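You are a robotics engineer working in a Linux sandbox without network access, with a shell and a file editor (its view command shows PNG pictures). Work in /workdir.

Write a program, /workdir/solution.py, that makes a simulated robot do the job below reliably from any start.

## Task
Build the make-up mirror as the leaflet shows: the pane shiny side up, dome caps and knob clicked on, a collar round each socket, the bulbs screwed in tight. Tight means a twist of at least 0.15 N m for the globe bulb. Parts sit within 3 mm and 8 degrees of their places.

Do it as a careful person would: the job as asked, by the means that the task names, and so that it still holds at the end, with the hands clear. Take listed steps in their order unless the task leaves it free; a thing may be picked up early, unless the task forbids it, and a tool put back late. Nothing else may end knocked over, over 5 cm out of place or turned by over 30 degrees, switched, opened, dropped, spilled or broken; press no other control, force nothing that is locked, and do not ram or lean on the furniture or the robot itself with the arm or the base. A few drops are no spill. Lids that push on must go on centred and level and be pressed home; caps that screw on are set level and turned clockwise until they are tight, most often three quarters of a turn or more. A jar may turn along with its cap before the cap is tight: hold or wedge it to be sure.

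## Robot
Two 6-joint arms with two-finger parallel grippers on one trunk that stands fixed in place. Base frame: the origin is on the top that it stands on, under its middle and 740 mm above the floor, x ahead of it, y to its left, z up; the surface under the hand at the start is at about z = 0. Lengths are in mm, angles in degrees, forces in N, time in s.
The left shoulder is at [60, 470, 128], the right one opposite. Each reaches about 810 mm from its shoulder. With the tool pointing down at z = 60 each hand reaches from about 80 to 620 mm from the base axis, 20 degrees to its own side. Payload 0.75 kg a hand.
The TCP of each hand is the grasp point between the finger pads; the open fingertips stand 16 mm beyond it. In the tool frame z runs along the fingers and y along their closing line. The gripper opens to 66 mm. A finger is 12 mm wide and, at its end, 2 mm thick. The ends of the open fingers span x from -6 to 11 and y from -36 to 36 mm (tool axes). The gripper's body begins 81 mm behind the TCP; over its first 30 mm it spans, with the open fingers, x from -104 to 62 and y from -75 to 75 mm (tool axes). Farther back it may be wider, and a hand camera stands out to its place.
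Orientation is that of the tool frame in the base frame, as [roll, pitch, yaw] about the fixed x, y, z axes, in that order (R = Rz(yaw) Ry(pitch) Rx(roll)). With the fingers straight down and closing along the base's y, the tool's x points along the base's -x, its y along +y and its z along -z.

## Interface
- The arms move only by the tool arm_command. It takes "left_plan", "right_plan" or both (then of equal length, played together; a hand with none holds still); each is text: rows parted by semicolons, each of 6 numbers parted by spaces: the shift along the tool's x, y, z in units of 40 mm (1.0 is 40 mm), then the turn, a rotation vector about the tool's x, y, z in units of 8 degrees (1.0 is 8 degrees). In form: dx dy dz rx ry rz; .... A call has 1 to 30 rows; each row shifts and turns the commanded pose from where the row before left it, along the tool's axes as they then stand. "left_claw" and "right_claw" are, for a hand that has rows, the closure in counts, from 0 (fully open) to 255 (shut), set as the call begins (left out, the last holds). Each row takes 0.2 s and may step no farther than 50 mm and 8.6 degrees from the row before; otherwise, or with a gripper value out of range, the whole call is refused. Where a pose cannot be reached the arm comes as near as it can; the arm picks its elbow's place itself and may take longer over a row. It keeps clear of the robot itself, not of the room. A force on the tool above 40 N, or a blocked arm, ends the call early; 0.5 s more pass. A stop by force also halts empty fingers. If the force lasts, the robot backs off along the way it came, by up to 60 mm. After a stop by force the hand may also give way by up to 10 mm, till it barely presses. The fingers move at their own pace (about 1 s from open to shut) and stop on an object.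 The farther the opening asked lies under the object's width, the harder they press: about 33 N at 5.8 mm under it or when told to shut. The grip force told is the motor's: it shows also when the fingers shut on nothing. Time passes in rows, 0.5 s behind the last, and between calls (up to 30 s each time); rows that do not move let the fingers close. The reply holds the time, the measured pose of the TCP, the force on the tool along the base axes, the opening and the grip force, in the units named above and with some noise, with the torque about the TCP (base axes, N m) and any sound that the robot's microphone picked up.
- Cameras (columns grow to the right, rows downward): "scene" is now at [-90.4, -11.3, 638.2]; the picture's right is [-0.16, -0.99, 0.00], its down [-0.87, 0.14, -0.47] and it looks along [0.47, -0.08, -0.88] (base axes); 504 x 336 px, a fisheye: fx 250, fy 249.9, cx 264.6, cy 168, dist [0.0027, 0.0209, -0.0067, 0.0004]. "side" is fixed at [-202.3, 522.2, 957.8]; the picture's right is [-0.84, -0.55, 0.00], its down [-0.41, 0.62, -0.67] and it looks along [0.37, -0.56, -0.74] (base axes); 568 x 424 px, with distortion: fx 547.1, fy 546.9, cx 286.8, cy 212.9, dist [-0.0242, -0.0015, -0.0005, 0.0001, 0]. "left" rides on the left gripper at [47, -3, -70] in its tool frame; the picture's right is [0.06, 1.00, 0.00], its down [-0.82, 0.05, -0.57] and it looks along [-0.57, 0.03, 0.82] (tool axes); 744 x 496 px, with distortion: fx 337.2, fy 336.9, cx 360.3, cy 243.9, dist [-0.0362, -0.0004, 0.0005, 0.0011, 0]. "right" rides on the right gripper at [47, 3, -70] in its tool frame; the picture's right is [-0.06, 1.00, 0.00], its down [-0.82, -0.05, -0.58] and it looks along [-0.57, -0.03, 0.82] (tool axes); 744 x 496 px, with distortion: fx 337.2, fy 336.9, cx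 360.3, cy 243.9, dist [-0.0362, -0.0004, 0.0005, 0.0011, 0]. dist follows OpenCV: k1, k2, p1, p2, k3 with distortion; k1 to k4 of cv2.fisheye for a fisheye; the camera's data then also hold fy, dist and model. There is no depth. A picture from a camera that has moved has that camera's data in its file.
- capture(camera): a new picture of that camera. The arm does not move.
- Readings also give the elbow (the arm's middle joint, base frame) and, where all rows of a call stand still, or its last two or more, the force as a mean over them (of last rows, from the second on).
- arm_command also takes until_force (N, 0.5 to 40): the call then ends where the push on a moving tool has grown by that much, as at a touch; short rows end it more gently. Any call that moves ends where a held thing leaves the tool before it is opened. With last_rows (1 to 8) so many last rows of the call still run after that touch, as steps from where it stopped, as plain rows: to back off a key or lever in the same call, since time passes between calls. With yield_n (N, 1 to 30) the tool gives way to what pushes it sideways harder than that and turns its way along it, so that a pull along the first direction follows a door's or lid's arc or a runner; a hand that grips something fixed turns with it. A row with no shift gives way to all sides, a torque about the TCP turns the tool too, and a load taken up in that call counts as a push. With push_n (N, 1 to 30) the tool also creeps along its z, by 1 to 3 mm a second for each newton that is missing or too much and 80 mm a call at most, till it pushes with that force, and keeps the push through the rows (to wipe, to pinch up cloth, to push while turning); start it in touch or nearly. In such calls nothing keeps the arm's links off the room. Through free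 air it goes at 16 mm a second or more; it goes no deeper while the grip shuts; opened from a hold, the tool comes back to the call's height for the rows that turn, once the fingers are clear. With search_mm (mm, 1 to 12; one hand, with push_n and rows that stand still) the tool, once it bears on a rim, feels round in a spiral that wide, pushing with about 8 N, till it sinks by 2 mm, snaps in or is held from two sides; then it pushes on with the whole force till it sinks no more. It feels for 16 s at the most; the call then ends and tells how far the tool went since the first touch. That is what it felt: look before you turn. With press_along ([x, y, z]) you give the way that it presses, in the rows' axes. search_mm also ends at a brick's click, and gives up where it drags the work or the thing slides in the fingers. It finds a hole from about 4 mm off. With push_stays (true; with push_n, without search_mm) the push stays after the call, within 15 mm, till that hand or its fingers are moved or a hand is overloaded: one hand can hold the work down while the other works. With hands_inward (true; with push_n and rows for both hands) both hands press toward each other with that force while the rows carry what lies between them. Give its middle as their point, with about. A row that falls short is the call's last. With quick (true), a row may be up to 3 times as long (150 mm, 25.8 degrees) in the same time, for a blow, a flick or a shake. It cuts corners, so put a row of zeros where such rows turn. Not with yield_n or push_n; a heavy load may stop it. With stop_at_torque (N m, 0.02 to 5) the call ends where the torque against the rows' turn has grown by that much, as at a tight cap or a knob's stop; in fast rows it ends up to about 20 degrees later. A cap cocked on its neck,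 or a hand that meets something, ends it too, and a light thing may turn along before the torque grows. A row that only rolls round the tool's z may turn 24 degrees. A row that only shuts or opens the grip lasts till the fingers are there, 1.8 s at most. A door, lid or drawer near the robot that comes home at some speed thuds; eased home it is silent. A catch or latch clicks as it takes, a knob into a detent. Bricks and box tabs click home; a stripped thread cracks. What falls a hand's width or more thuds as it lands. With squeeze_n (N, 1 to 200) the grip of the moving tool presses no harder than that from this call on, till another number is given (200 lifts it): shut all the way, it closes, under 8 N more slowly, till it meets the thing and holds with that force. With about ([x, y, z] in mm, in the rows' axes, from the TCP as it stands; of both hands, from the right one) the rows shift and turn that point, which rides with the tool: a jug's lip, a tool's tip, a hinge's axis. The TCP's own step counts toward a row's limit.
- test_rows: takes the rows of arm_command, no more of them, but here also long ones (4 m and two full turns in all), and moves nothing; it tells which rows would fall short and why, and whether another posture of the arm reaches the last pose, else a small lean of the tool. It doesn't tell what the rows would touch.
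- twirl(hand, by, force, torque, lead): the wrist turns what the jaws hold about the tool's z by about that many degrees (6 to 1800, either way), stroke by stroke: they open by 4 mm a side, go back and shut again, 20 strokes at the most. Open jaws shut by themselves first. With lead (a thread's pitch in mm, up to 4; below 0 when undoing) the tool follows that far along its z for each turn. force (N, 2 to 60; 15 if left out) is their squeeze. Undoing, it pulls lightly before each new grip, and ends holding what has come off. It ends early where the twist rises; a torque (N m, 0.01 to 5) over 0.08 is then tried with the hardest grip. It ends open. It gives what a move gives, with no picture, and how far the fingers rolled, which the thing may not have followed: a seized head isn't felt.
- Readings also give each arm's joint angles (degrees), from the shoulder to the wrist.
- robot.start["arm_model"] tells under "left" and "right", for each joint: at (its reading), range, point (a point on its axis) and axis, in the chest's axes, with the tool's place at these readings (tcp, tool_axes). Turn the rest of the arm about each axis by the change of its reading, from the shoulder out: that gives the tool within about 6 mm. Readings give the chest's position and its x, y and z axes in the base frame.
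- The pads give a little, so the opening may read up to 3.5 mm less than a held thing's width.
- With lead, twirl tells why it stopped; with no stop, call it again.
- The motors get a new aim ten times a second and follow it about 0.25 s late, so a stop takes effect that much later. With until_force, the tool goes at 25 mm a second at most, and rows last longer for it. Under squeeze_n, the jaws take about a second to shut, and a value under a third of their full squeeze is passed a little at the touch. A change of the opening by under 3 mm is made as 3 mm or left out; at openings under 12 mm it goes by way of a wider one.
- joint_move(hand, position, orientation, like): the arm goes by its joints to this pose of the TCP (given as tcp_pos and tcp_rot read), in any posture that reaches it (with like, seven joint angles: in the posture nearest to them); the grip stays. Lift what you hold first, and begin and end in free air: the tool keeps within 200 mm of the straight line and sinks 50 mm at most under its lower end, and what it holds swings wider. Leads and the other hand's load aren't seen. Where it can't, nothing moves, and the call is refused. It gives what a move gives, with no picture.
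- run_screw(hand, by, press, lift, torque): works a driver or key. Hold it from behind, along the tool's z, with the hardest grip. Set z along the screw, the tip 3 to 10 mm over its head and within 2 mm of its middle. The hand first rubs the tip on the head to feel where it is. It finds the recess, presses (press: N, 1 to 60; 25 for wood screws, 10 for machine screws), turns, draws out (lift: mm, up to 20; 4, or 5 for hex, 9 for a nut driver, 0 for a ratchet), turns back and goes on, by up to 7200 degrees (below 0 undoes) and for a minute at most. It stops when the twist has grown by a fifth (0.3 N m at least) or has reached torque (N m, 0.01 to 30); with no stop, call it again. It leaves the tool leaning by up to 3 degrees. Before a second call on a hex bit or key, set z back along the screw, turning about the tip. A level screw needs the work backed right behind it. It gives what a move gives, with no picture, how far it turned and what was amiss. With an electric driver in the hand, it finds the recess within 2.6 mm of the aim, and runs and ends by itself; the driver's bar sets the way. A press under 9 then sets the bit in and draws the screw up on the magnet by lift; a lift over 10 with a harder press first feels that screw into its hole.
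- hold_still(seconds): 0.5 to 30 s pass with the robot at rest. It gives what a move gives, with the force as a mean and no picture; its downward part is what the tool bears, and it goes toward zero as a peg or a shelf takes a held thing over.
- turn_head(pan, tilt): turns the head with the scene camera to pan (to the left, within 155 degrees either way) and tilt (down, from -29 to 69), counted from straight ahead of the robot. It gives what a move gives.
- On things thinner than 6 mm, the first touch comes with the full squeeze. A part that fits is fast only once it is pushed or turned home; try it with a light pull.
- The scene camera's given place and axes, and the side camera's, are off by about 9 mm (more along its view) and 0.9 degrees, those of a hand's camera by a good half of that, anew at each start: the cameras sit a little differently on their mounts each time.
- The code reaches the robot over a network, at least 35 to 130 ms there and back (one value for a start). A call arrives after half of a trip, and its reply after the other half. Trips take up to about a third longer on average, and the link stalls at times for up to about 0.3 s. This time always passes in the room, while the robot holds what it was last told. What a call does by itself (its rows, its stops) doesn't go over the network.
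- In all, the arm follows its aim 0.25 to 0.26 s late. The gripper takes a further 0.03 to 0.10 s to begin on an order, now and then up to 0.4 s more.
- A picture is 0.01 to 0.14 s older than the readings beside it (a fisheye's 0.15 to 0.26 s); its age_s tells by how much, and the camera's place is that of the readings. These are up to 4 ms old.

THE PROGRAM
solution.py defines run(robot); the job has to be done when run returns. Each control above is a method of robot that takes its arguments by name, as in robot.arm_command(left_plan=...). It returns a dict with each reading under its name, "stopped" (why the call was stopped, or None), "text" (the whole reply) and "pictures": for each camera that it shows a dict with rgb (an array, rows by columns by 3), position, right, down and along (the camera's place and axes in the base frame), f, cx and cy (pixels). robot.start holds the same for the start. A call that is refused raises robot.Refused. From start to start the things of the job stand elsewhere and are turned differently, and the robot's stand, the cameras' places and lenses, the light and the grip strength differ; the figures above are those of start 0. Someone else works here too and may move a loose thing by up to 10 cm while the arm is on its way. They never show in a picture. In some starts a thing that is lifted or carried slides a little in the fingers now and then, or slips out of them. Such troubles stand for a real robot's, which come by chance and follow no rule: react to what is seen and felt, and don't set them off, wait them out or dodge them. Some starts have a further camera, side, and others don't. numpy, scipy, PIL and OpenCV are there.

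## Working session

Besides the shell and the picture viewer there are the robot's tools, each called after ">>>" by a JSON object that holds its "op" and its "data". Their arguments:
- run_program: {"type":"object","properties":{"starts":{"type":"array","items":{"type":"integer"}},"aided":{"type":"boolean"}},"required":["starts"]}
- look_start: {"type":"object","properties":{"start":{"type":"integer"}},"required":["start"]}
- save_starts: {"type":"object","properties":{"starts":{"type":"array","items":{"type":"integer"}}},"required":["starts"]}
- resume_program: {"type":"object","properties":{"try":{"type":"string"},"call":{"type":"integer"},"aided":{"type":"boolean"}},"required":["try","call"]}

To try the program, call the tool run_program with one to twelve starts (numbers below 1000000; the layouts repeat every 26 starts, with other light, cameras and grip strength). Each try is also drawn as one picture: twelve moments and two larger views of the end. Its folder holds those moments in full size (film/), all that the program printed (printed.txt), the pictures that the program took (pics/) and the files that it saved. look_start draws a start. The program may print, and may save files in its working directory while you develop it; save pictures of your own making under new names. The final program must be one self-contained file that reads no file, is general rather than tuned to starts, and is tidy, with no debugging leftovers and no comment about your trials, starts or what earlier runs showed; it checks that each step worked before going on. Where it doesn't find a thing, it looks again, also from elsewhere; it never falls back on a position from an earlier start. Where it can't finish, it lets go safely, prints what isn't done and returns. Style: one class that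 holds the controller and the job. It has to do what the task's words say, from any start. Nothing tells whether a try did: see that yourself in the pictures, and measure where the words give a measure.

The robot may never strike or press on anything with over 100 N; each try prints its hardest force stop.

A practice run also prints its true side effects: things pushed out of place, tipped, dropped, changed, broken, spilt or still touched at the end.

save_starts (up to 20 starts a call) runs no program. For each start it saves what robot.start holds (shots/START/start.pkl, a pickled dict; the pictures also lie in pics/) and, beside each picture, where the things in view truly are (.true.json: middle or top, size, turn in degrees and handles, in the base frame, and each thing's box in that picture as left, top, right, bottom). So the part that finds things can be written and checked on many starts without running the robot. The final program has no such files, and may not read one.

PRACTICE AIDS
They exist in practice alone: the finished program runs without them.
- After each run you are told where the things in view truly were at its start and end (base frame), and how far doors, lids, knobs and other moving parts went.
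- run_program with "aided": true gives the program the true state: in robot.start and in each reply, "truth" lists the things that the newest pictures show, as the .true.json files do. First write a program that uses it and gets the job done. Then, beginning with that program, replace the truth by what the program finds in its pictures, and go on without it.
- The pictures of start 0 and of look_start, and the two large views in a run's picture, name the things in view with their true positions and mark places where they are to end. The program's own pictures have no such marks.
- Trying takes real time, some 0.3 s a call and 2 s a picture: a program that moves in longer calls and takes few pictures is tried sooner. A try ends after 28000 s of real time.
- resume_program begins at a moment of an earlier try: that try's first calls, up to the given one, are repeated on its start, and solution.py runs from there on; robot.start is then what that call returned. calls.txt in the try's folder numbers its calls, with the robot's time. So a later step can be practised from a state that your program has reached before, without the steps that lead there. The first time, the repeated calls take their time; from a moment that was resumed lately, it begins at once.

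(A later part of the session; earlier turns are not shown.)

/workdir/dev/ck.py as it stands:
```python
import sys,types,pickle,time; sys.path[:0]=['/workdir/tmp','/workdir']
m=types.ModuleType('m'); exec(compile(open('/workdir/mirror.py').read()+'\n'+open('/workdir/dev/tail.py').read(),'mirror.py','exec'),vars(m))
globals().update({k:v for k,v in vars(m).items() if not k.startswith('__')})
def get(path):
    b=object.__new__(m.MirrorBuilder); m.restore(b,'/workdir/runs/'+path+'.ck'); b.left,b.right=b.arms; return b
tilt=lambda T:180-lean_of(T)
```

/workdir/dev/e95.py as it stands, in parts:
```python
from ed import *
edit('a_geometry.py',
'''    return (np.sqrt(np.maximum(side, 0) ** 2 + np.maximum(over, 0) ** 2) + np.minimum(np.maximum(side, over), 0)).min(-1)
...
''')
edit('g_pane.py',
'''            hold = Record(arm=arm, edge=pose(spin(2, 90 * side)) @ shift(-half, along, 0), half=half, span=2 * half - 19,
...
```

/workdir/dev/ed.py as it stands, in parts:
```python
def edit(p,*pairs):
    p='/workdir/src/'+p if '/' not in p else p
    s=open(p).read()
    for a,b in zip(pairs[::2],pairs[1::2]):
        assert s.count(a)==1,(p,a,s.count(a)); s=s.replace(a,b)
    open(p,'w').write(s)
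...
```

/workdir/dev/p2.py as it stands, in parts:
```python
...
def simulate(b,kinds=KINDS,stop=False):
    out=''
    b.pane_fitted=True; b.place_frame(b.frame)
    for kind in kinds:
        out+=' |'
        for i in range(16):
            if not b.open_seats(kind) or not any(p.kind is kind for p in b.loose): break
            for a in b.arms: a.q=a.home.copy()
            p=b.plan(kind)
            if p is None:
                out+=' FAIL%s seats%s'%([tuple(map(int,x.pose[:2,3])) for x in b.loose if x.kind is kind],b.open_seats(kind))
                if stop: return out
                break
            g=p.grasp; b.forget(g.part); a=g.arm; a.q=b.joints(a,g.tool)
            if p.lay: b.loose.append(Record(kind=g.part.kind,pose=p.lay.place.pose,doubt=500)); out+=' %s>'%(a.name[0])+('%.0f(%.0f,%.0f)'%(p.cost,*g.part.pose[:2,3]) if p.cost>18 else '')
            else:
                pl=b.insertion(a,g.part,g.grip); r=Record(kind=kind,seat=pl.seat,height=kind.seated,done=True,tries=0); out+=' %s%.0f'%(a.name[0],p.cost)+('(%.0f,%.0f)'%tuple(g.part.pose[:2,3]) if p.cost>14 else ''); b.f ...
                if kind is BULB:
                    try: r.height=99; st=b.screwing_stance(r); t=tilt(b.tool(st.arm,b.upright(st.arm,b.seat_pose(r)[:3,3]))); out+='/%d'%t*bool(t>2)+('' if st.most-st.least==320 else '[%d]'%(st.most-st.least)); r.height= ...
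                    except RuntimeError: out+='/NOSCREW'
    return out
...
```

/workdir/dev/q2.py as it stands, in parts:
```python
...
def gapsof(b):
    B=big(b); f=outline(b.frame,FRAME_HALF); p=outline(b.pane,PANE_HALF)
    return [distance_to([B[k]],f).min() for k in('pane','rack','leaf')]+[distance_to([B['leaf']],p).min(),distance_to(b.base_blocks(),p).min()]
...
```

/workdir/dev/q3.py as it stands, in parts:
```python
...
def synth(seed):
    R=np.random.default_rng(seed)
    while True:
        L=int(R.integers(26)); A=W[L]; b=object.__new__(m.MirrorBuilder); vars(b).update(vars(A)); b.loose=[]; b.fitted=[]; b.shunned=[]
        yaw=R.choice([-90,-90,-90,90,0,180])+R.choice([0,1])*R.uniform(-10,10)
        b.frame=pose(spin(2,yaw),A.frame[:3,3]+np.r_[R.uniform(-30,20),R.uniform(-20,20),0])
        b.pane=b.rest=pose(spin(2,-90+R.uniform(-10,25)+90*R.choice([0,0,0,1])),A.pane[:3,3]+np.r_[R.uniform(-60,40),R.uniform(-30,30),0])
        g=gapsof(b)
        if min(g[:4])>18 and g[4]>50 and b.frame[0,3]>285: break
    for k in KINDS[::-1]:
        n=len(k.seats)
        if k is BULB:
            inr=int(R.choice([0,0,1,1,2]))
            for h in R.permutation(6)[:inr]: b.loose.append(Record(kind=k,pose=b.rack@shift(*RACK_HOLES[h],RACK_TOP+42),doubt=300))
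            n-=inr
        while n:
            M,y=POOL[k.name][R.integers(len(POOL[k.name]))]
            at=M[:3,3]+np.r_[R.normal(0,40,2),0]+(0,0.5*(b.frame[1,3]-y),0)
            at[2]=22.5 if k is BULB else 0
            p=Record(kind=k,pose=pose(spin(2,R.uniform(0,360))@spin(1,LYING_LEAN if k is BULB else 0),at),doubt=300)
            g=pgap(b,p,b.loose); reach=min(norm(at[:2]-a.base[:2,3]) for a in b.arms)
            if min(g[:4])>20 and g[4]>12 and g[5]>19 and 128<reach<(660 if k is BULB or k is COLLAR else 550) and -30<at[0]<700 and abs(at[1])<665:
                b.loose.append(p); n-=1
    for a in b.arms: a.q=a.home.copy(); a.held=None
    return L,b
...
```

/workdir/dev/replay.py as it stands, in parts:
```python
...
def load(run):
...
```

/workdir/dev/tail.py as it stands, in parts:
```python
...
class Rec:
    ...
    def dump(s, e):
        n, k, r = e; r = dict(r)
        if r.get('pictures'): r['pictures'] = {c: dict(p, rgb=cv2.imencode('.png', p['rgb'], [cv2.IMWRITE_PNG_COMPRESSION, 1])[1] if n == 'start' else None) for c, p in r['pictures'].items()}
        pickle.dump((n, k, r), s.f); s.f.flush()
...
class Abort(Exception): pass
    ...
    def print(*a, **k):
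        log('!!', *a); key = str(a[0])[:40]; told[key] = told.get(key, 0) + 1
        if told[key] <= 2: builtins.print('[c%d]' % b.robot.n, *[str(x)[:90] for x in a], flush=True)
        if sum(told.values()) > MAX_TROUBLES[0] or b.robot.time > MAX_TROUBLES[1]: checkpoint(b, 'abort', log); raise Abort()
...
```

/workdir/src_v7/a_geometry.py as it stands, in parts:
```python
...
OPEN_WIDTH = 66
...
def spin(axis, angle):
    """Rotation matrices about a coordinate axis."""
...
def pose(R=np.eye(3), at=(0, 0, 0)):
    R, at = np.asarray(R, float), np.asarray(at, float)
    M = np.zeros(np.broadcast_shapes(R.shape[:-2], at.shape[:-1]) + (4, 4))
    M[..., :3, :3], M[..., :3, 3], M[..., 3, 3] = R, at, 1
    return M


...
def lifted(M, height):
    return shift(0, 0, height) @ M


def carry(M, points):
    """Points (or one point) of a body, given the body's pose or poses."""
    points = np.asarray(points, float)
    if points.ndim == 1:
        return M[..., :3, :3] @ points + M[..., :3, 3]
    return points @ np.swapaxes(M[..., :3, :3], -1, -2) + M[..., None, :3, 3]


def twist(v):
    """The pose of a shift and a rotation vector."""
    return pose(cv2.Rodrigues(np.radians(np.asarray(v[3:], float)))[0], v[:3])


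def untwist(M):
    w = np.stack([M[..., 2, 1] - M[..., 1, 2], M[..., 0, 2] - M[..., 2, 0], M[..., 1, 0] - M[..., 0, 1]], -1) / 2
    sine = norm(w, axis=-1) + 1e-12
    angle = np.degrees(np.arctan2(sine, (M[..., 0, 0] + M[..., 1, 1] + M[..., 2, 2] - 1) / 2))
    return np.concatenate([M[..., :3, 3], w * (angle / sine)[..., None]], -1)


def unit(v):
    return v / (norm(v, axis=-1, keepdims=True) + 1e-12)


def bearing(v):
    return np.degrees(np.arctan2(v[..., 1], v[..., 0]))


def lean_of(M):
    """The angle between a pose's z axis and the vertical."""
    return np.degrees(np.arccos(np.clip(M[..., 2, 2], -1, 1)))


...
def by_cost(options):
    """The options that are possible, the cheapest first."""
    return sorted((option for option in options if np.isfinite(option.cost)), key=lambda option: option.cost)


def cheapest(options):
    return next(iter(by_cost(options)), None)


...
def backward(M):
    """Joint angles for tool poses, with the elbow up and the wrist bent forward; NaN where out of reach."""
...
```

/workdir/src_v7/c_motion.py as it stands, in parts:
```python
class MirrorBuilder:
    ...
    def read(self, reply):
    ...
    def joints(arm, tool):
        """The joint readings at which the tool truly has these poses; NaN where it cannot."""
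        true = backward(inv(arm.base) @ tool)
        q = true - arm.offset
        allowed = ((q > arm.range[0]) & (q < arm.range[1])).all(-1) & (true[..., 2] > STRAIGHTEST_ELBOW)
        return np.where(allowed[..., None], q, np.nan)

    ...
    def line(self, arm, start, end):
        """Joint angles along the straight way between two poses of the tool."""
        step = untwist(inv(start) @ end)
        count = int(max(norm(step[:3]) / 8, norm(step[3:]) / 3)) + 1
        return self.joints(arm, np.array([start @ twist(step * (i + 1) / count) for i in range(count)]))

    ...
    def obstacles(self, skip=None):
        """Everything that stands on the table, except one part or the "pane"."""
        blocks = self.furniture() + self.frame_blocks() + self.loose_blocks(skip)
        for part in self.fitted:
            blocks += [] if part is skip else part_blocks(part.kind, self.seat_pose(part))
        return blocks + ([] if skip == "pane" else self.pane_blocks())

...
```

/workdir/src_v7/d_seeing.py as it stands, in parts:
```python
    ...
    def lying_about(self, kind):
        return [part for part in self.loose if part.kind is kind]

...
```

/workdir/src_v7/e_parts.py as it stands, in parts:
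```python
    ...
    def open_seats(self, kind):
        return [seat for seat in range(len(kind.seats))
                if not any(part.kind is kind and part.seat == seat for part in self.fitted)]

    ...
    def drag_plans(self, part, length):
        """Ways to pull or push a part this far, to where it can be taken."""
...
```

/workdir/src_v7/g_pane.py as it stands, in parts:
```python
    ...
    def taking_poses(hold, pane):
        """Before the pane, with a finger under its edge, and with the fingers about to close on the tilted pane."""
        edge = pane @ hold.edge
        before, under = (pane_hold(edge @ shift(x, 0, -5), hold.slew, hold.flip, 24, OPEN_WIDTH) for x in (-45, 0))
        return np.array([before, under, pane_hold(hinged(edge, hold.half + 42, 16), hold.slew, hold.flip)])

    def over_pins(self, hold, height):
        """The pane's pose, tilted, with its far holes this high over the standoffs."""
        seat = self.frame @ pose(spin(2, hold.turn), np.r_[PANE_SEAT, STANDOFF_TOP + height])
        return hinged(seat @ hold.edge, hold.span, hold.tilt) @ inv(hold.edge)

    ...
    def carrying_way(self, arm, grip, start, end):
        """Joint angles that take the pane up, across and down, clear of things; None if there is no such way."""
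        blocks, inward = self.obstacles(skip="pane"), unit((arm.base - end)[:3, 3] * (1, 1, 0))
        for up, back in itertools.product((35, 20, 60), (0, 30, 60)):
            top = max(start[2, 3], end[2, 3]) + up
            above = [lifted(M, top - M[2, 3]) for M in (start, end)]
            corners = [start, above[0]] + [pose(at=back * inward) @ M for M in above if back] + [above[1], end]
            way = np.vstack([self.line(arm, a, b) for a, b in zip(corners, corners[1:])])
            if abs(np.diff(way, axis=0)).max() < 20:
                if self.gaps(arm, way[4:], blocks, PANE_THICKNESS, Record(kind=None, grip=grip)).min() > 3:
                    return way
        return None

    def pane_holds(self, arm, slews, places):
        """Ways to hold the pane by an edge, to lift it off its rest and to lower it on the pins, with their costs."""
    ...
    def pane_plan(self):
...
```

```bash
cd /workdir/dev; (OMP_NUM_THREADS=1 timeout 560 python q3.py 3 70 > ../tmp/q3a.txt 2>&1 &) ; OMP_NUM_THREADS=1 timeout 560 python q3.py 100 170 > ../tmp/q3b.txt 2>&1; sleep 3; cat ../tmp/q3[ab].txt | wc -l; cat ../tmp/q3[ab].txt | grep -E "FAIL|NOSCREW|EXC" | cut -c1-260
```

```text
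121
6 L11 (298,27,87) pane l15  | l1 l1 l3 l3 | l5 | r1 r1 r2 r5 r7 FAIL[(36, -322)] seats[5] | r2 r2 r3 r4 r> r4 r> r4 6s
7 L24 (307,146,96) PANEFAIL  | l1 l2 l3 l6 | l3 | r2 r2 r3 l6 r> l4 r> l4 | r2 r3 r3 r> l6 r> l5 r> l5 8s
11 L19 (341,46,177) PANEFAIL  | l1 l2 l3 l5 | l1 | r3 r3 r4 r5 r5 r14(65,-76) | r2/3[190] r3/4[160] r3 r5 r4 r> r7 7s
12 L21 (331,103,-95) PANEFAIL  | l1 l3 l4 l5 | l2 | r1 r3 r4 l6 l6 r> l4 | r3 r3 r3 l> l3 r> l8 r>36(654,-244) l> l3 16s
15 L24 (298,156,-3) pane l11  | l1 l1 l3 l4 | l2 | l4 r5 r8 l8 r> l2 FAIL[(-24, -321)] seats[0] | r2 r3 r5 r> l4 r> l4 r> l5 9s
17 L19 (334,28,180) PANEFAIL  | l1 l1 l3 l4 | l3 | r2 r3 r3 r4 r6 FAIL[(-1, -96)] seats[2] | r> r3 r3/6[130] r4 r5 r6 r> r3 8s
19 L22 (340,150,-90) PANEFAIL  | l1 l2 l3 l3 | l1 | r2 r2 l3 l9 r> l4 r> l5 | l2 r2 r3 r> l6 r> l5 r>31(135,-211) l> l3 11s
23 L0 (307,-108,0) PANEFAIL  | l2 l2 l5 r6 | l> r2 | r1 r1 r2 r3 r5 r6 | r2 r2 r3 r4 r5 r7 6s
27 L0 (317,-97,0) PANEFAIL  | l1 l2 l4 l> r2 | l> r3 | r1 r1 r2 r5 r6 r10 | r2 r3 r4 r6 r> r3 r> r4 8s
34 L1 (337,88,-90) PANEFAIL  | l1 l2 l3 l3 | l1 | r1 r1 r3 l6 l6 r> l5 | r2 r3 r4 r10 r> l6 r> l6 14s
37 L4 (348,146,-9) PANEFAIL  | l1 l2 l3 l3 | l3 | l3 r4 l5 l6 r> l2 FAIL[(-6, -226)] seats[0] | r3/5[150] r4 r7 r9 r> l4 r> l4 9s
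42 L17 (304,2,-1) PANEFAIL  | l1 l1 l2 l4 | l3 | r2 r2 r3 r4 r5 r7 | r> r2 r3 r3/7[110] r4 r4 r7 8s
51 L9 (335,-21,175) PANEFAIL  | l1 l2 l3 l4 | l3 | r1 r2 r3 r4 r> r3 r> r5 | r8/3[190] r2/6[140] r2 r4 r4 r> r3 6s
63 L8 (316,137,-90) PANEFAIL  | l2 l2 l3 l4 | l5 | r1 r2 r3 l3 r> l3 r> l4 | r2 r2 r3/3[160] r> l6 r> l6 r> l6 10s
107 L25 (371,40,-90) PANEFAIL  | l1 l2 l2 l4 | l3 | r1 r1 r2 r6 r> l3 r> l3 | r2 r3 r4 r4 r> r5 r> l6 10s
110 L15 (303,21,-176) PANEFAIL  | l1 l1 l3 l4 | l4 | r1 r3 r4 r5 r6 FAIL[(-19, -347)] seats[2] | r3 r2 r2 r4 r6/3[230] r> r4/7[120] 7s
113 L7 (350,43,-97) pane l14  | l1 l2 l2 l5 | l2 | r1 r2 r2 r> l3 r> l3 FAIL[(-15, -200)] seats[0] | r2 r3 r6 r7 r> r7 r>23(65,-219) r13 8s
114 L0 (301,-111,173) PANEFAIL  | l2 l4 r5 r6 | l2 | r1 r2 r5 r6 r7 r8 | r2 r2 r4 r> r3 r> r3 r> r3 14s
123 L0 (310,-127,-6) PANEFAIL  | l2 l3 r4 r5 | r7 | r2 r2 r4 r6 r6 r12 | r6 r2 r3 r3 r> r3 r> r3 15s
129 L13 (289,95,-94) PANEFAIL  | l1 l2 l3 l4 | l1 | r1 r2 r2 l6 r> l4 FAIL[(-9, -346)] seats[1] | r2 r3 r4 r10 r> r12 r>42(120,-161) l> l3 17s
131 L12 (323,123,90) pane l15  | l1 l3 l3 l4 | l4 | r2 r2 r3 l9 l10 FAIL[(10, -314)] seats[3] | r2 r3 r4 r> l8 r>20(667,-372) r14 r> l8 13s
132 L22 (362,167,-90) PANEFAIL  | l1 l2 l5 l8 | l5 | r2 r3 r4 r> l4 r> l4 r> l4 | r2 r2 r2 r> l5 r> l5 l> l3 9s
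134 L20 (359,152,180) PANEFAIL  | l1 l1 l2 l3 | l3 | r3 l4 r6 r7 r> l2 r13 | r2/5[150] r3 r4 r> l3 r> l5 r> l6 12s
137 L12 (347,139,180) PANEFAIL  | l2 l3 l4 l4 | l3 | l2 r3 r6 l7 l9 r>22(-11,-136) l9 | r2 r3 r3 r> l4 r> l5 r> l4 9s
140 L9 (360,-51,-98) PANEFAIL  | l2 r4 l4 l8 | l4 | r1 r2 r3 r4 r5 r> l3 | r6 r2 r> r3 r> r3 r> r3 r> r3 18s
145 L18 (310,18,-90) PANEFAIL  | l1 l2 l3 l3 | l2 | r1 r2 r2 r6 r6 r11 | r2 r3 r2 r6 r7 r> r3 5s
152 L19 (322,39,0) pane l12  | l1 l1 l2 l3 | l4 | r3 r3 r4 r5 r9 FAIL[(-26, -225)] seats[3] | r2 r2/2 r3 r4 r> r3 r> r5 7s
```

```bash
cd /workdir/dev; cat > q4.py <<'E'
from q3 import *
def ok(b):
    try: return '%.0f'%b.pane_plan().cost
    except RuntimeError: return 'X'
for s in map(int,sys.argv[1:]):
    L,b=synth(s); loose=b.loose
    o=[ok(b)]; b.loose=[]; o.append(ok(b)); b.loose=loose
    holds=[h for a in b.arms for h in b.pane_holds(a,range(-50,51,5),range(-48,49,8))]
    lf=b.leaflet; b.leaflet=None; o.append(ok(b)); b.leaflet=lf
    print(s,'L%d frame(%.0f,%.0f,%.0f) pane(%.0f,%.0f,%.0f) leaf(%.0f,%.0f)'%(L,*b.frame[:2,3],bearing(b.frame[:3,0]),*b.pane[:2,3],bearing(b.pane[:3,0]),*lf[:2,3]),'as is/no loose/no leaflet',o,'holds',len(holds),'gaps',np.round(gapsof(b)),flush=True)
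E
(OMP_NUM_THREADS=1 python q4.py 7 11 12 17 19 23 27 34 37 42 51 > ../tmp/q4a.txt &) ; OMP_NUM_THREADS=1 python q4.py 63 107 110 114 123 129 132 134 137 140 145; sleep 8; cat ../tmp/q4a.txt
```

```text
63 L8 frame(316,137,-90) pane(342,473,3) leaf(524,192) as is/no loose/no leaflet ['X', 'X', '21'] holds 6 gaps [ 67.  22.  62. 108. 116.]
107 L25 frame(371,40,-90) pane(395,377,-6) leaf(570,52) as is/no loose/no leaflet ['X', 'X', 'X'] holds 5 gaps [ 63.  27.  54. 118. 134.]
110 L15 frame(303,21,-176) pane(395,424,-69) leaf(580,50) as is/no loose/no leaflet ['X', '20', 'X'] holds 44 gaps [158.  60.  92. 138.  99.]
114 L0 frame(301,-111,173) pane(432,246,-94) leaf(524,-114) as is/no loose/no leaflet ['X', 'X', 'X'] holds 200 gaps [151.  83.  31.  59. 223.]
123 L0 frame(310,-127,-6) pane(492,203,-72) leaf(524,-114) as is/no loose/no leaflet ['X', 'X', 'X'] holds 425 gaps [101.  71.  25.  25. 293.]
129 L13 frame(289,95,-94) pane(308,402,-2) leaf(491,100) as is/no loose/no leaflet ['X', 'X', '15'] holds 0 gaps [ 40.  31.  69. 114.  65.]
132 L22 frame(362,167,-90) pane(394,526,11) leaf(567,169) as is/no loose/no leaflet ['X', 'X', '21'] holds 42 gaps [ 79.  52.  67.  99. 143.]
134 L20 frame(359,152,180) pane(447,514,-72) leaf(559,165) as is/no loose/no leaflet ['X', 'X', '19'] holds 38 gaps [123.  76.  25.  82. 178.]
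137 L12 frame(347,139,180) pane(469,467,-83) leaf(546,152) as is/no loose/no leaflet ['X', 'X', '17'] holds 40 gaps [103.  85.  21.  29. 199.]
140 L9 frame(360,-51,-98) pane(364,273,4) leaf(546,-114) as is/no loose/no leaflet ['X', 'X', 'X'] holds 19 gaps [ 41.  25.  48. 141. 130.]
145 L18 frame(310,18,-90) pane(368,333,12) leaf(482,3) as is/no loose/no leaflet ['X', 'X', 'X'] holds 0 gaps [ 33.  48.  35.  55. 115.]
7 L24 frame(307,146,96) pane(405,507,21) leaf(553,117) as is/no loose/no leaflet ['X', '14', 'X'] holds 3 gaps [ 67.  47. 103. 129. 137.]
11 L19 frame(341,46,177) pane(346,417,-90) leaf(572,59) as is/no loose/no leaflet ['X', 'X', 'X'] holds 0 gaps [152.  65.  52. 155.  78.]
12 L21 frame(331,103,-95) pane(336,475,23) leaf(510,178) as is/no loose/no leaflet ['X', 'X', 'X'] holds 29 gaps [77. 36. 35. 70. 76.]
17 L19 frame(334,28,180) pane(375,407,-86) leaf(572,59) as is/no loose/no leaflet ['X', 'X', 'X'] holds 0 gaps [158.  55.  59. 122. 102.]
19 L22 frame(340,150,-90) pane(411,507,11) leaf(567,169) as is/no loose/no leaflet ['X', 'X', '18'] holds 0 gaps [ 77.  35.  90.  73. 156.]
23 L0 frame(307,-108,0) pane(420,199,-70) leaf(524,-114) as is/no loose/no leaflet ['X', 'X', 'X'] holds 93 gaps [ 67. 107.  39.  46. 241.]
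27 L0 frame(317,-97,0) pane(401,198,-72) leaf(524,-114) as is/no loose/no leaflet ['X', 'X', 'X'] holds 14 gaps [ 56. 118.  29.  48. 226.]
34 L1 frame(337,88,-90) pane(448,452,18) leaf(549,96) as is/no loose/no leaflet ['X', 'X', '22'] holds 33 gaps [ 77.  38.  81.  79. 195.]
37 L4 frame(348,146,-9) pane(346,466,-84) leaf(562,159) as is/no loose/no leaflet ['X', 'X', 'X'] holds 40 gaps [ 81.  51.  20. 117.  95.]
42 L17 frame(304,2,-1) pane(394,344,-76) leaf(529,-8) as is/no loose/no leaflet ['X', '27', 'X'] holds 48 gaps [108.  87.  38.  82. 130.]
51 L9 frame(335,-21,175) pane(389,310,-92) leaf(546,-114) as is/no loose/no leaflet ['X', 'X', 'X'] holds 0 gaps [116. 101.  39. 152. 145.]
```

```bash
cd /workdir/dev; python - <<'E'
import json,glob
for L in range(26):
    T={}
    for f in glob.glob('/workdir/shots/%d/**/*.true.json'%L,recursive=True):
        d=json.load(open(f)); d=d if isinstance(d,list) else d.get('things',d)
        for t in d: T.setdefault(t['name'],t)
    if L==0: print(list(T)); print(T['mirror pane'])
    g=lambda n:(T[n].get('middle') or T[n].get('top'))[:2]+[T[n].get('turn',T[n].get('turn_deg'))] if n in T else None
    print(L,g('mirror frame'),g('mirror pane'))
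E
```

```text
['mirror frame', 'mirror pane', 'socket collar', 'dome cap', 'dimmer knob', 'globe bulb']
{'name': 'mirror pane', 'centre': [456.0, 193.0, 33.0], 'size': [170.0, 180.0, 5.0], 'yaw': -88.0, 'tilt': 0, 'foot_top_z': [30.0, 35.0], 'box': [42, 238, 166, 336]}Traceback (most recent call last):
  File "<stdin>", line 9, in <module>
  File "<stdin>", line 8, in <lambda>
TypeError: 'NoneType' object is not subscriptable
```

```bash
cd /workdir/dev; python - <<'E'
import json,glob,pickle
out={}
for L in range(26):
    T={}
    for f in glob.glob('/workdir/shots/%d/**/*.true.json'%L,recursive=True):
        d=json.load(open(f)); d=d if isinstance(d,list) else d.get('things',d)
        for t in d: T.setdefault(t['name'],t)
    g=lambda n:T[n]['centre'][:2]+[T[n]['yaw']] if n in T else None
    out[L]=g('mirror frame'),g('mirror pane'); print(L,*out[L], [round(a-b) for a,b in zip(out[L][1],out[L][0])][:2])
pickle.dump(out,open('../tmp/true26.pkl','wb'))
E
```

```text
0 [326.0, -133.0, -89.0] [456.0, 193.0, -88.0] [130, 326]
1 [345.0, 100.0, -90.0] [434.0, 449.0, -85.0] [89, 349]
2 [281.0, 34.0, -174.0] [423.0, 287.0, -87.0] [142, 253]
3 [317.0, 82.0, -91.0] [388.0, 436.0, -90.0] [71, 354]
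4 [345.0, 150.0, -90.0] [317.0, 493.0, -101.0] [-28, 343]
5 [347.0, 41.0, -88.0] [467.0, 386.0, -80.0] [120, 345]
6 [345.0, 50.0, -90.0] [415.0, 349.0, -74.0] [70, 299]
7 [345.0, 50.0, -90.0] [471.0, 371.0, -87.0] [126, 321]
8 [345.0, 150.0, -90.0] [394.0, 491.0, -70.0] [49, 341]
9 [346.0, -27.0, -88.0] [369.0, 302.0, -79.0] [23, 329]
10 [317.0, 181.0, -90.0] [467.0, 465.0, -88.0] [150, 284]
11 [298.0, 9.0, -8.0] [436.0, 373.0, -99.0] [138, 364]
12 [337.0, 148.0, -91.0] [462.0, 492.0, -93.0] [125, 344]
13 [302.0, 98.0, 83.0] [336.0, 396.0, -90.0] [34, 298]
14 [375.0, 165.0, 99.0] [507.0, 475.0, -82.0] [132, 310]
15 [292.0, 30.0, 178.0] [431.0, 407.0, -67.0] [139, 377]
16 [380.0, 166.0, -93.0] [441.0, 489.0, -85.0] [61, 323]
17 [338.0, 16.0, -90.0] [383.0, 312.0, -91.0] [45, 296]
18 [320.0, 17.0, -86.0] [426.0, 322.0, -98.0] [106, 305]
19 [334.0, 31.0, -90.0] [384.0, 397.0, -85.0] [50, 366]
20 [345.0, 150.0, -90.0] [436.0, 493.0, -96.0] [91, 343]
21 [348.0, 102.0, -89.0] [317.0, 460.0, -80.0] [-31, 358]
22 [345.0, 150.0, -90.0] [398.0, 498.0, -98.0] [53, 348]
23 [344.0, 55.0, -94.0] [466.0, 378.0, -96.0] [122, 323]
24 [320.0, 160.0, -96.0] [462.0, 487.0, -82.0] [142, 327]
25 [376.0, 56.0, -88.0] [365.0, 346.0, -93.0] [-11, 290]
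```

```bash
cd /workdir/dev; python - <<'E'
s=open('q3.py').read()
s=s.replace("yaw=R.choice([-90,-90,-90,90,0,180])+R.choice([0,1])*R.uniform(-10,10)","yaw=R.choice([-90]*12+[90,0,180])+R.choice([0.2,1])*R.uniform(-9,9)")
s=s.replace("b.pane=b.rest=pose(spin(2,-90+R.uniform(-10,25)+90*R.choice([0,0,0,1])),A.pane[:3,3]+np.r_[R.uniform(-60,40),R.uniform(-30,30),0])","b.pane=b.rest=pose(spin(2,R.normal(-87,9.5)),b.frame[:3,3]+np.r_[R.uniform(-35,155),R.uniform(260,380),30])")
s=s.replace("and b.frame[0,3]>285:","and b.frame[0,3]>280 and 310<b.pane[0,3]<515 and b.pane[1,3]<505:")
open('q3.py','w').write(s)
E
cat > q4.py <<'E'
from q3 import *
def ok(b):
    try: return '%.0f'%b.pane_plan().cost
    except RuntimeError: return 'X'
if __name__=='__main__':
  for s in range(int(sys.argv[1]),int(sys.argv[2])):
    L,b=synth(s); loose=b.loose
    o=[ok(b)]
    if o[0]=='X':
        b.loose=[]; o.append(ok(b))
        holds=[h for a in b.arms for h in b.pane_holds(a,range(-50,51,5),range(-48,49,8))]; o.append(len(holds))
    print(s,'L%d frame(%.0f,%.0f,%.0f) pane(%.0f,%.0f,%.0f) leaf(%.0f,%.0f)'%(L,*b.frame[:2,3],bearing(b.frame[:3,0]),*b.pane[:2,3],bearing(b.pane[:3,0]),*b.leaflet[:2,3]),o,'gaps',np.round(gapsof(b)),flush=True)
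E
(OMP_NUM_THREADS=1 timeout 500 python q4.py 0 100 > ../tmp/q4a.txt &) ; OMP_NUM_THREADS=1 timeout 500 python q4.py 100 200 > ../tmp/q4b.txt; sleep 10; cat ../tmp/q4[ab].txt | wc -l; cat ../tmp/q4[ab].txt | grep X
```

```text
198
24 L1 frame(340,98,-2) pane(394,413,-94) leaf(549,96) ['X', 'X', 9] gaps [ 98.  89.  30.  72. 156.]
31 L1 frame(334,108,-4) pane(339,419,-93) leaf(549,96) ['X', 'X', 11] gaps [ 94.  93.  32. 126. 101.]
51 L9 frame(335,-21,176) pane(453,327,-97) leaf(546,-114) ['X', 'X', 96] gaps [136. 103.  40. 138. 213.]
77 L11 frame(323,-6,179) pane(355,301,-108) leaf(555,37) ['X', 'X', 0] gaps [ 70.  34.  48. 103. 130.]
97 L19 frame(348,35,176) pane(417,307,-92) leaf(572,59) ['X', 'X', 98] gaps [ 58.  50.  42.  71. 163.]
158 L20 frame(346,145,-179) pane(323,495,-85) leaf(559,165) ['X', 'X', 0] gaps [131.  69.  35. 146.  62.]
196 L6 frame(361,35,1) pane(341,339,-85) leaf(568,-45) ['X', 'X', 0] gaps [ 83.  71.  31. 161.  68.]
```

```bash
cd /workdir/dev; cat > q5.py <<'E'
from q3 import *
for s in map(int,sys.argv[1:]):
    L,b=synth(s)
    holds=by_cost([h for a in b.arms for h in b.pane_holds(a,range(-50,51,5),range(-48,49,8))])
    print(s,len(holds))
    seen=set()
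    for h in holds:
        key=(h.arm.name,round(bearing(h.edge[:3,0])),h.flip,h.turn,h.slew//15)
        if key in seen: continue
        seen.add(key)
        A,B=b.taking_poses(h,b.pane)[-1],b.over_pins(h,30)@inv(h.grip)
        way=b.line(h.arm,lifted(A,35),lifted(B,35))
        print(' ',key,h.slew,'c %.1f'%h.cost,b.joints(h.arm,A),b.joints(h.arm,B),'nan',np.isnan(way).any(1).sum(),'/',len(way),'head %.0f %.0f'%(bearing(A[:3,2]),bearing(B[:3,2])))
E
OMP_NUM_THREADS=1 python q5.py 24 31 51 97
```

```text
24 0
31 0
51 0
97 98
  ('left', 90, -1, 0, 0) 10 c 15.2 [-67.4  13.8 148.4  94.9  71.3 107.3] [ -35.9   18.5  129.  -125.7   59.7   60.3] nan 4 / 31 head 9 -84
  ('left', 90, 1, 0, 0) 10 c 15.6 [-67.9  14.5 146.8  94.2  71.3 -71.8] [ -36.9   17.8  130.3 -127.    59.7 -118.7] nan 4 / 31 head 9 -84
  ('left', 90, -1, 0, 1) 15 c 16.4 [-68.3  15.4 145.1  88.7  73.4 110.5] [ -38.    17.2  131.6 -133.9   57.7   65.2] nan 4 / 31 head 14 -79
  ('left', 90, 1, 0, 1) 15 c 17.1 [-68.6  16.2 143.5  88.2  73.5 -68.7] [ -39.2   16.7  132.7 -135.5   57.6 -113.8] nan 3 / 31 head 14 -79
  ('left', 90, -1, 0, -1) -5 c 18.3 [-63.8  11.2 154.5 115.2  67.   97.8] [ -32.7   21.6  122.8 -107.    67.9   50. ] nan 4 / 31 head -7 -99
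```

```bash
cd /workdir/dev; python - <<'E'
s=open('p2.py').read()
old="""            if p is None:
"""
new="""            if p is None:
                d=None
                for length in 47,100,160:
                    d=d or cheapest(x for part in b.lying_about(kind) for x in b.drag_plans(part,length))
                if d:
                    out+=' drag%s%d(%.0f,%.0f)'%('H' if d.width==OPEN_WIDTH else 'S',norm(d.way),*d.part.pose[:2,3]); d.part.pose=d.moved.pose; continue
"""
s=s.replace(old,new,1); s=s.replace("for i in range(16):","for i in range(5*len(kind.seats)+4):")
s=s.replace("    return out\nif __name__","        if b.open_seats(kind) and 'FAIL' not in out: out+=' LOOPFAIL'\n    return out\nif __name__")
open('p2.py','w').write(s)
E
(OMP_NUM_THREADS=1 timeout 1500 python q3.py 1000 1200 > ../tmp/q3a.txt 2>&1 &) ; cat > q6.py <<'E'
from q3 import *
import pickle
out=[]
s=2000
while len(out)<60:
    s+=1; L,b=synth(s)
    if abs(abs(bearing(b.frame[:3,0]))-90)>45: out.append(s)
print(out); pickle.dump(out,open('../tmp/odd.pkl','wb'))
E
OMP_NUM_THREADS=1 python q6.py
```

```text
[2002, 2008, 2014, 2016, 2017, 2024, 2025, 2036, 2060, 2062, 2063, 2064, 2071, 2073, 2077, 2095, 2110, 2116, 2129, 2131, 2137, 2150, 2154, 2174, 2177, 2183, 2198, 2200, 2201, 2218, 2232, 2237, 2238, 2252, 2253, 2274, 2277, 2284, 2285, 2286, 2293, 2304, 2306, 2316, 2319, 2321, 2322, 2324, 2325, 2339, 2347, 2348, 2349, 2370, 2372, 2391, 2403, 2408, 2411, 2419]
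```

```bash
cd /workdir/dev; cat > q7.py <<'E'
from q3 import *
import pickle
def ok(b):
    try: return '%.0f'%b.pane_plan().cost
    except RuntimeError: return 'X'
if __name__=='__main__':
  S=[int(a) for a in sys.argv[1:]] or pickle.load(open('../tmp/odd.pkl','rb'))
  bad=[]
  for s in S:
    L,b=synth(s); loose=b.loose; t=time.time()
    o=[ok(b)]; t=time.time()-t
    if o[0]=='X':
        bad.append(s)
        n=lambda: len([h for a in b.arms for h in b.pane_holds(a,range(-50,51,5),range(-48,49,8))])
        o.append(n()); b.loose=[]; o+=[ok(b),n()]
        print(s,'L%d frame(%.0f,%.0f,%.0f) pane(%.0f,%.0f,%.0f) leaf(%.0f,%.0f)'%(L,*b.frame[:2,3],bearing(b.frame[:3,0]),*b.pane[:2,3],bearing(b.pane[:3,0]),*b.leaflet[:2,3]),o,'%.0fs'%t,flush=True)
  print(len(bad),'of',len(S),*bad)
E
OMP_NUM_THREADS=1 timeout 570 python q7.py
```

```text
2002 L24 frame(343,135,-3) pane(385,495,-68) leaf(553,117) ['X', 3, 'X', 55] 2s
2014 L9 frame(350,-21,-4) pane(442,331,-98) leaf(546,-114) ['X', 81, 'X', 81] 4s
2016 L5 frame(319,44,176) pane(458,365,-92) leaf(535,43) ['X', 12, 'X', 190] 2s
2017 L11 frame(302,-11,-179) pane(355,289,-86) leaf(555,37) ['X', 5, 'X', 5] 2s
2024 L5 frame(329,41,-1) pane(401,301,-98) leaf(535,43) ['X', 6, 'X', 210] 2s
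2062 L23 frame(350,70,3) pane(403,356,-71) leaf(548,46) ['X', 30, 'X', 234] 3s
2071 L8 frame(315,141,-0) pane(325,459,-88) leaf(524,192) ['X', 2, '19', 10] 2s
2095 L5 frame(334,49,0) pane(387,326,-90) leaf(535,43) ['X', 18, 'X', 111] 2s
2131 L11 frame(321,1,177) pane(430,284,-97) leaf(555,37) ['X', 24, 'X', 174] 3s
2154 L9 frame(352,-18,178) pane(436,309,-96) leaf(546,-114) ['X', 33, 'X', 101] 3s
2198 L2 frame(294,30,-179) pane(344,298,-84) leaf(556,52) ['X', 10, 'X', 10] 2s
2201 L16 frame(376,166,-180) pane(438,464,-98) leaf(575,193) ['X', 0, '16', 8] 2s
2218 L0 frame(315,-130,180) pane(331,131,-90) leaf(524,-114) ['X', 0, 'X', 0] 2s
2232 L19 frame(340,39,-179) pane(416,316,-75) leaf(572,59) ['X', 123, 'X', 208] 4s
2253 L20 frame(361,173,179) pane(387,466,-91) leaf(559,165) ['X', 11, 'X', 11] 2s
2277 L3 frame(298,115,180) pane(320,485,-84) leaf(496,109) ['X', 0, 'X', 0] 2s
2285 L13 frame(289,81,178) pane(436,440,-80) leaf(491,100) ['X', 43, 'X', 45] 3s
2286 L14 frame(348,158,-178) pane(369,474,-91) leaf(545,149) ['X', 0, 'X', 0] 2s
2293 L4 frame(352,140,-5) pane(369,464,-104) leaf(562,159) ['X', 0, 'X', 0] 2s
2304 L0 frame(302,-124,180) pane(434,184,-68) leaf(524,-114) ['X', 297, 'X', 323] 8s
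2324 L1 frame(352,70,1) pane(396,399,-96) leaf(549,96) ['X', 9, 'X', 9] 2s
2349 L6 frame(354,54,173) pane(504,362,-90) leaf(568,-45) ['X', 253, 'X', 253] 6s
22 of 60 2002 2014 2016 2017 2024 2062 2071 2095 2131 2154 2198 2201 2218 2232 2253 2277 2285 2286 2293 2304 2324 2349
```

```bash
cd /workdir/dev; sed -i 's/key=(h.arm.name,round(bearing(h.edge\[:3,0\])),h.flip,h.turn,h.slew\/\/15)/key=(h.arm.name,round(bearing(h.edge[:3,0])),h.turn)/' q5.py; OMP_NUM_THREADS=1 python q5.py 2002 2014 2016 2017 2024 2062 2071 2095 2131 2154 2198 2232 2253 2285 2304 2324 2349
```

```text
2002 3
  ('left', 0, 0) -30 c 23.5 [  41.5   39.5   95.   -43.3  111.6 -127.2] [-75.3  -3.4 155.2 127.5  56.7 -74.4] nan 18 / 51 head -99 -34
2014 81
  ('left', 90, 180) 15 c 15.5 [-53.   11.6 153.9 113.4  67.1 106.3] [ -37.7   18.   129.9 -131.8   57.8   66.8] nan 5 / 32 head 7 -79
2016 12
  ('left', 90, 0) 15 c 17.5 [-51.5  16.1 143.9 109.4  68.3 114.9] [ -40.3   13.4  139.5 -133.4   61.1   74.7] nan 4 / 31 head 14 -79
2017 5
  ('left', -90, 180) 35 c 21.9 [ -3.8  49.8  73.6 -51.2 118.3  60. ] [-68.2   9.5 135.3 156.7  43.8 112.3] nan 3 / 38 head -140 -53
2024 6
  ('left', 90, 180) 15 c 18.9 [-60.8  12.5 153.2 107.9  71.1 -70.7] [ -29.8   16.5  133.5 -124.5   61.9 -110.4] nan 3 / 28 head 8 -76
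2062 30
  ('left', 90, 180) 0 c 13.9 [-67.1  13.2 149.4  87.1  73.7 -74.3] [ -21.5   14.9  135.8 -108.3   69.5 -120.5] nan 11 / 36 head 19 -87
2071 2
  ('left', 0, 0) -30 c 24.3 [  28.3   44.2   84.9  -35.9  119.5 -121.6] [-74.7  -5.8 157.3 128.3  56.7 -71.6] nan 13 / 45 head -119 -31
2095 18
  ('left', 90, 180) 5 c 16.0 [-64.8  11.  155.9 107.   71.2 -74.5] [ -26.    17.1  132.  -111.5   66.7 -116.5] nan 12 / 31 head 5 -85
2131 24
  ('left', 90, 0) 10 c 18.0 [-66.9  15.3 144.  101.4  68.3 114.2] [ -47.    15.1  135.3 -138.1   57.8   72.2] nan 4 / 29 head 3 -83
2154 33
  ('left', 90, 0) 10 c 15.9 [-56.8  12.  152.1 112.2  66.4 106.4] [ -41.7   20.7  124.4 -131.6   55.3   63.8] nan 5 / 33 head 4 -82
2198 10
  ('left', -90, 180) 30 c 21.0 [ -2.   47.3  78.1 -43.4 119.9  61.9] [-69.5   4.1 143.5 163.8  45.6 106.7] nan 2 / 39 head -143 -58
2232 123
  ('left', 90, 0) 10 c 15.0 [-68.3  20.2 133.8  76.2  78.2 115.3] [ -39.5   15.6  134.5 -136.2   57.7   66. ] nan 3 / 35 head 26 -79
  ('left', -90, 180) 35 c 20.7 [  6.   52.8  67.6 -55.8 118.2  50.5] [-62.7   5.8 141.6 162.6  45.  103.6] nan 2 / 42 head -129 -53
2253 11
  ('left', 0, 180) -20 c 19.5 [ 29.1  45.5  81.8 -46.6 116.5  47.4] [-75.    0.5 148.2 111.3  59.8 111.1] nan 9 / 46 head -112 -22
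2285 43
  ('left', 90, 0) 15 c 17.0 [-45.1  12.3 152.3 104.6  68.  -72.8] [ -38.4    7.8  149.6 -136.8   61.3 -105.6] nan 21 / 36 head 26 -77
2304 297
  ('right', 90, 180) 15 c 13.3 [  70.2   44.7   82.5 -114.2   37.7 -134.2] [  6.6  18.5 129.2  81.5  86.1 -55.8] nan 4 / 45 head 38 105
  ('left', 90, 0) 5 c 15.6 [-71.8  38.4  94.3  72.4  86.6 135.5] [ -58.7   31.5  103.  -137.8   44.5   59.4] nan 4 / 38 head 27 -85
  ('left', -90, 180) 30 c 23.8 [ -10.3   58.7   55.2  -65.3  110.2 -142.7] [-73.3  26.1 105.6 154.6  32.7 -65.5] nan 3 / 48 head -127 -59
2324 9
  ('left', 90, 180) 25 c 18.3 [-61.   12.9 154.6  98.8  75.5 -66.8] [ -35.6    8.1  150.4 -144.4   63.2  -94.6] nan 16 / 28 head 20 -64
2349 253
  ('left', 90, 0) 10 c 14.4 [-44.6  13.8 147.6 121.8  60.1 112.2] [ -32.7   17.9  129.8 -113.    58.9   64.5] nan 4 / 33 head 10 -87
```

```bash
cd /workdir/dev; cat ed.py; python - <<'E'
from ed import edit
edit('g_pane.py','''        """Joint angles that take the pane up, across and down, clear of things; None if there is no such way."""
        blocks, inward = self.obstacles(skip="pane"), unit((arm.base - end)[:3, 3] * (1, 1, 0))
        for up, back in itertools.product((35, 20, 60), (0, 30, 60)):
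            top = max(start[2, 3], end[2, 3]) + up
            above = [lifted(M, top - M[2, 3]) for M in (start, end)]
''','''        """Joint angles that take the pane up, across and down, clear of things; None if there is no such way.

        The hand can swing from one side of the forearm to the other only high up, with the fingers dipped.
        """
        blocks, inward = self.obstacles(skip="pane"), unit((arm.base - end)[:3, 3] * (1, 1, 0))
        for (up, dip), back in itertools.product(((35, 0), (20, 0), (60, 0), (230, 18), (180, 33)), (0, 30, 60)):
            top = max(start[2, 3], end[2, 3]) + up
            above = [lifted(dipped(M, dip), top - M[2, 3]) for M in (start, end)]
''')
edit('a_geometry.py','''def carry(M, points):''','''def dipped(M, angle):
    """A pose turned where it is, so that its z axis points lower by this angle."""
    facing = spin(2, bearing(M[:3, 2]))
    return pose(facing @ spin(1, angle) @ facing.T @ M[:3, :3], M[:3, 3])


def carry(M, points):''')
E
cd ..; python build.py full; cd dev;  OMP_NUM_THREADS=1 timeout 570 python q7.py 2002 2014 2016 2017 2024 2062 2071 2095 2131 2154 2198 2201 2218 2232 2253 2277 2285 2286 2293 2304 2324 2349; wc -l ../tmp/q3a.txt;  grep -E "FAIL|NOSCREW|EXC" ../tmp/q3a.txt | cut -c1-260
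```

```text
def edit(p,*pairs):
    p='/workdir/src/'+p if '/' not in p else p
    s=open(p).read()
    for a,b in zip(pairs[::2],pairs[1::2]):
        assert s.count(a)==1,(p,a,s.count(a)); s=s.replace(a,b)
    open(p,'w').write(s)
def between(p,a,b,new):
    p='/workdir/src/'+p if '/' not in p else p
    s=open(p).read(); assert s.count(a)==1,(a,s.count(a)); i=s.index(a); j=s.index(b,i+1) if b else len(s)
    open(p,'w').write(s[:i]+new+s[j:])
2002 L24 frame(343,135,-3) pane(385,495,-68) leaf(553,117) ['X', 3, 'X', 55] 2s
2014 L9 frame(350,-21,-4) pane(442,331,-98) leaf(546,-114) ['X', 81, 'X', 81] 4s
2016 L5 frame(319,44,176) pane(458,365,-92) leaf(535,43) ['X', 12, 'X', 190] 2s
2017 L11 frame(302,-11,-179) pane(355,289,-86) leaf(555,37) ['X', 5, 'X', 5] 2s
2024 L5 frame(329,41,-1) pane(401,301,-98) leaf(535,43) ['X', 6, 'X', 210] 2s
2062 L23 frame(350,70,3) pane(403,356,-71) leaf(548,46) ['X', 30, 'X', 234] 3s
2071 L8 frame(315,141,-0) pane(325,459,-88) leaf(524,192) ['X', 2, '19', 10] 2s
2095 L5 frame(334,49,0) pane(387,326,-90) leaf(535,43) ['X', 18, 'X', 111] 2s
2131 L11 frame(321,1,177) pane(430,284,-97) leaf(555,37) ['X', 24, 'X', 174] 3s
2154 L9 frame(352,-18,178) pane(436,309,-96) leaf(546,-114) ['X', 33, 'X', 101] 3s
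2198 L2 frame(294,30,-179) pane(344,298,-84) leaf(556,52) ['X', 10, 'X', 10] 2s
2201 L16 frame(376,166,-180) pane(438,464,-98) leaf(575,193) ['X', 0, '16', 8] 2s
2218 L0 frame(315,-130,180) pane(331,131,-90) leaf(524,-114) ['X', 0, 'X', 0] 2s
2232 L19 frame(340,39,-179) pane(416,316,-75) leaf(572,59) ['X', 123, 'X', 208] 6s
2253 L20 frame(361,173,179) pane(387,466,-91) leaf(559,165) ['X', 11, 'X', 11] 2s
2277 L3 frame(298,115,180) pane(320,485,-84) leaf(496,109) ['X', 0, 'X', 0] 2s
2285 L13 frame(289,81,178) pane(436,440,-80) leaf(491,100) ['X', 43, 'X', 45] 4s
2286 L14 frame(348,158,-178) pane(369,474,-91) leaf(545,149) ['X', 0, 'X', 0] 2s
2293 L4 frame(352,140,-5) pane(369,464,-104) leaf(562,159) ['X', 0, 'X', 0] 2s
2304 L0 frame(302,-124,180) pane(434,184,-68) leaf(524,-114) ['X', 297, 'X', 323] 11s
2324 L1 frame(352,70,1) pane(396,399,-96) leaf(549,96) ['X', 9, 'X', 9] 2s
2349 L6 frame(354,54,173) pane(504,362,-90) leaf(568,-45) ['X', 253, 'X', 253] 9s
22 of 22 2002 2014 2016 2017 2024 2062 2071 2095 2131 2154 2198 2201 2218 2232 2253 2277 2285 2286 2293 2304 2324 2349
77 ../tmp/q3a.txt
1025 L2 (301,29,-2) PANEFAIL  | l1 l1 l3 l7 | l2 | r2 r3 r4 r4 r7 r7 | r2 r2 r3/6[140] r4 r> r3 r> r4/3[230] 10s
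1050 L7 (330,58,89) pane l14  | l2 l3 l4 l5 | l4 | r2 r2 r4 l8 r16(63,-101) FAIL[(-20, -301)] seats[5] | r3 r2 r3 r7 r9 r>38(635,-339) l> l3 9s
1061 L25 (372,46,-91) pane l14  | l1 l1 l2 l3 | FAIL[(3, 342)] seats[0] | r1 r1 r4 r7 l9 r12 | r> r2 r3 r3 r4 r8 r> l7 9s
1067 L1 (333,90,-9) PANEFAIL  | l1 l2 l3 l4 | l5 | r3 r4 r5 l7 r9 r> l4 | r2/11[90] r2 r4 r> r4 r> l4 r> l5 15s
```

```bash
cd /workdir/dev; cat > q8.py <<'E'
from q3 import *
L,b=synth(int(sys.argv[1]))
holds=by_cost([h for a in b.arms for h in b.pane_holds(a,range(-50,51,5),range(-48,49,8))])
h=holds[0]; arm=h.arm
A,B=b.taking_poses(h,b.pane)[-1],b.over_pins(h,30)@inv(h.grip)
print(A[:3,3],B[:3,3],lean_of(A)-90,lean_of(B)-90)
up,dip=float(sys.argv[2]),float(sys.argv[3])
top=max(A[2,3],B[2,3])+up
C=[A]+[lifted(dipped(M,dip),top-M[2,3]) for M in(A,B)]+[B]
for a,c in zip(C,C[1:]):
    step=untwist(inv(a)@c)
    print(np.array([backward(inv(arm.base)@a@twist(step*t)) for t in np.linspace(0,1,7)]))
E
OMP_NUM_THREADS=1 python q8.py 2014 230 18
```

```text
[365.9 325.   65.9] [340.5  74.8 106.6] 15.440958333605735 9.655935805211655
[[ -53.    11.9  153.7  116.1   67.5  107.4]
 [ -52.1   -3.4  152.4  107.7   58.1  125.1]
 [ -51.2  -15.3  148.2   95.    52.   145.6]
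 [ -50.1  -23.2  141.8   80.6   50.2  166.2]
 [ -48.9  -27.5  133.7   67.3   52.2 -175.6]
 [ -47.7  -29.1  124.2   56.4   56.7 -160.8]
 [ -46.4  -28.5  113.4   48.1   63.  -149. ]]
[[ -46.4  -28.5  113.4   48.1   63.  -149. ]
 [ -47.2  -29.4  114.5   41.5   52.7 -138.9]
 [ -46.1  -28.8  114.6   29.8   42.2 -123.5]
 [ -43.9  -26.3  113.4   10.    34.2  -99.9]
 [ -41.7  -21.7  110.4  -16.4   32.3  -69.4]
 [ -40.2  -15.1  105.3  -38.7   37.3  -42.8]
 [ -39.8   -6.6   97.4  -51.6   46.6  -25.6]]
[[ -39.8   -6.6   97.4  -51.6   46.6  -25.6]
 [ -39.3   -6.5  106.4  -64.    41.   -11.1]
 [ -38.9   -4.7  113.9  -79.5   38.2    6.6]
 [ -38.5   -1.4  120.1  -96.1   38.9   25.7]
 [ -38.2    3.6  124.9 -110.8   43.1   43.1]
 [ -37.9   10.2  128.2 -121.8   49.9   57.1]
 [ -37.7   18.3  129.7 -129.1   58.2   67.8]]
```

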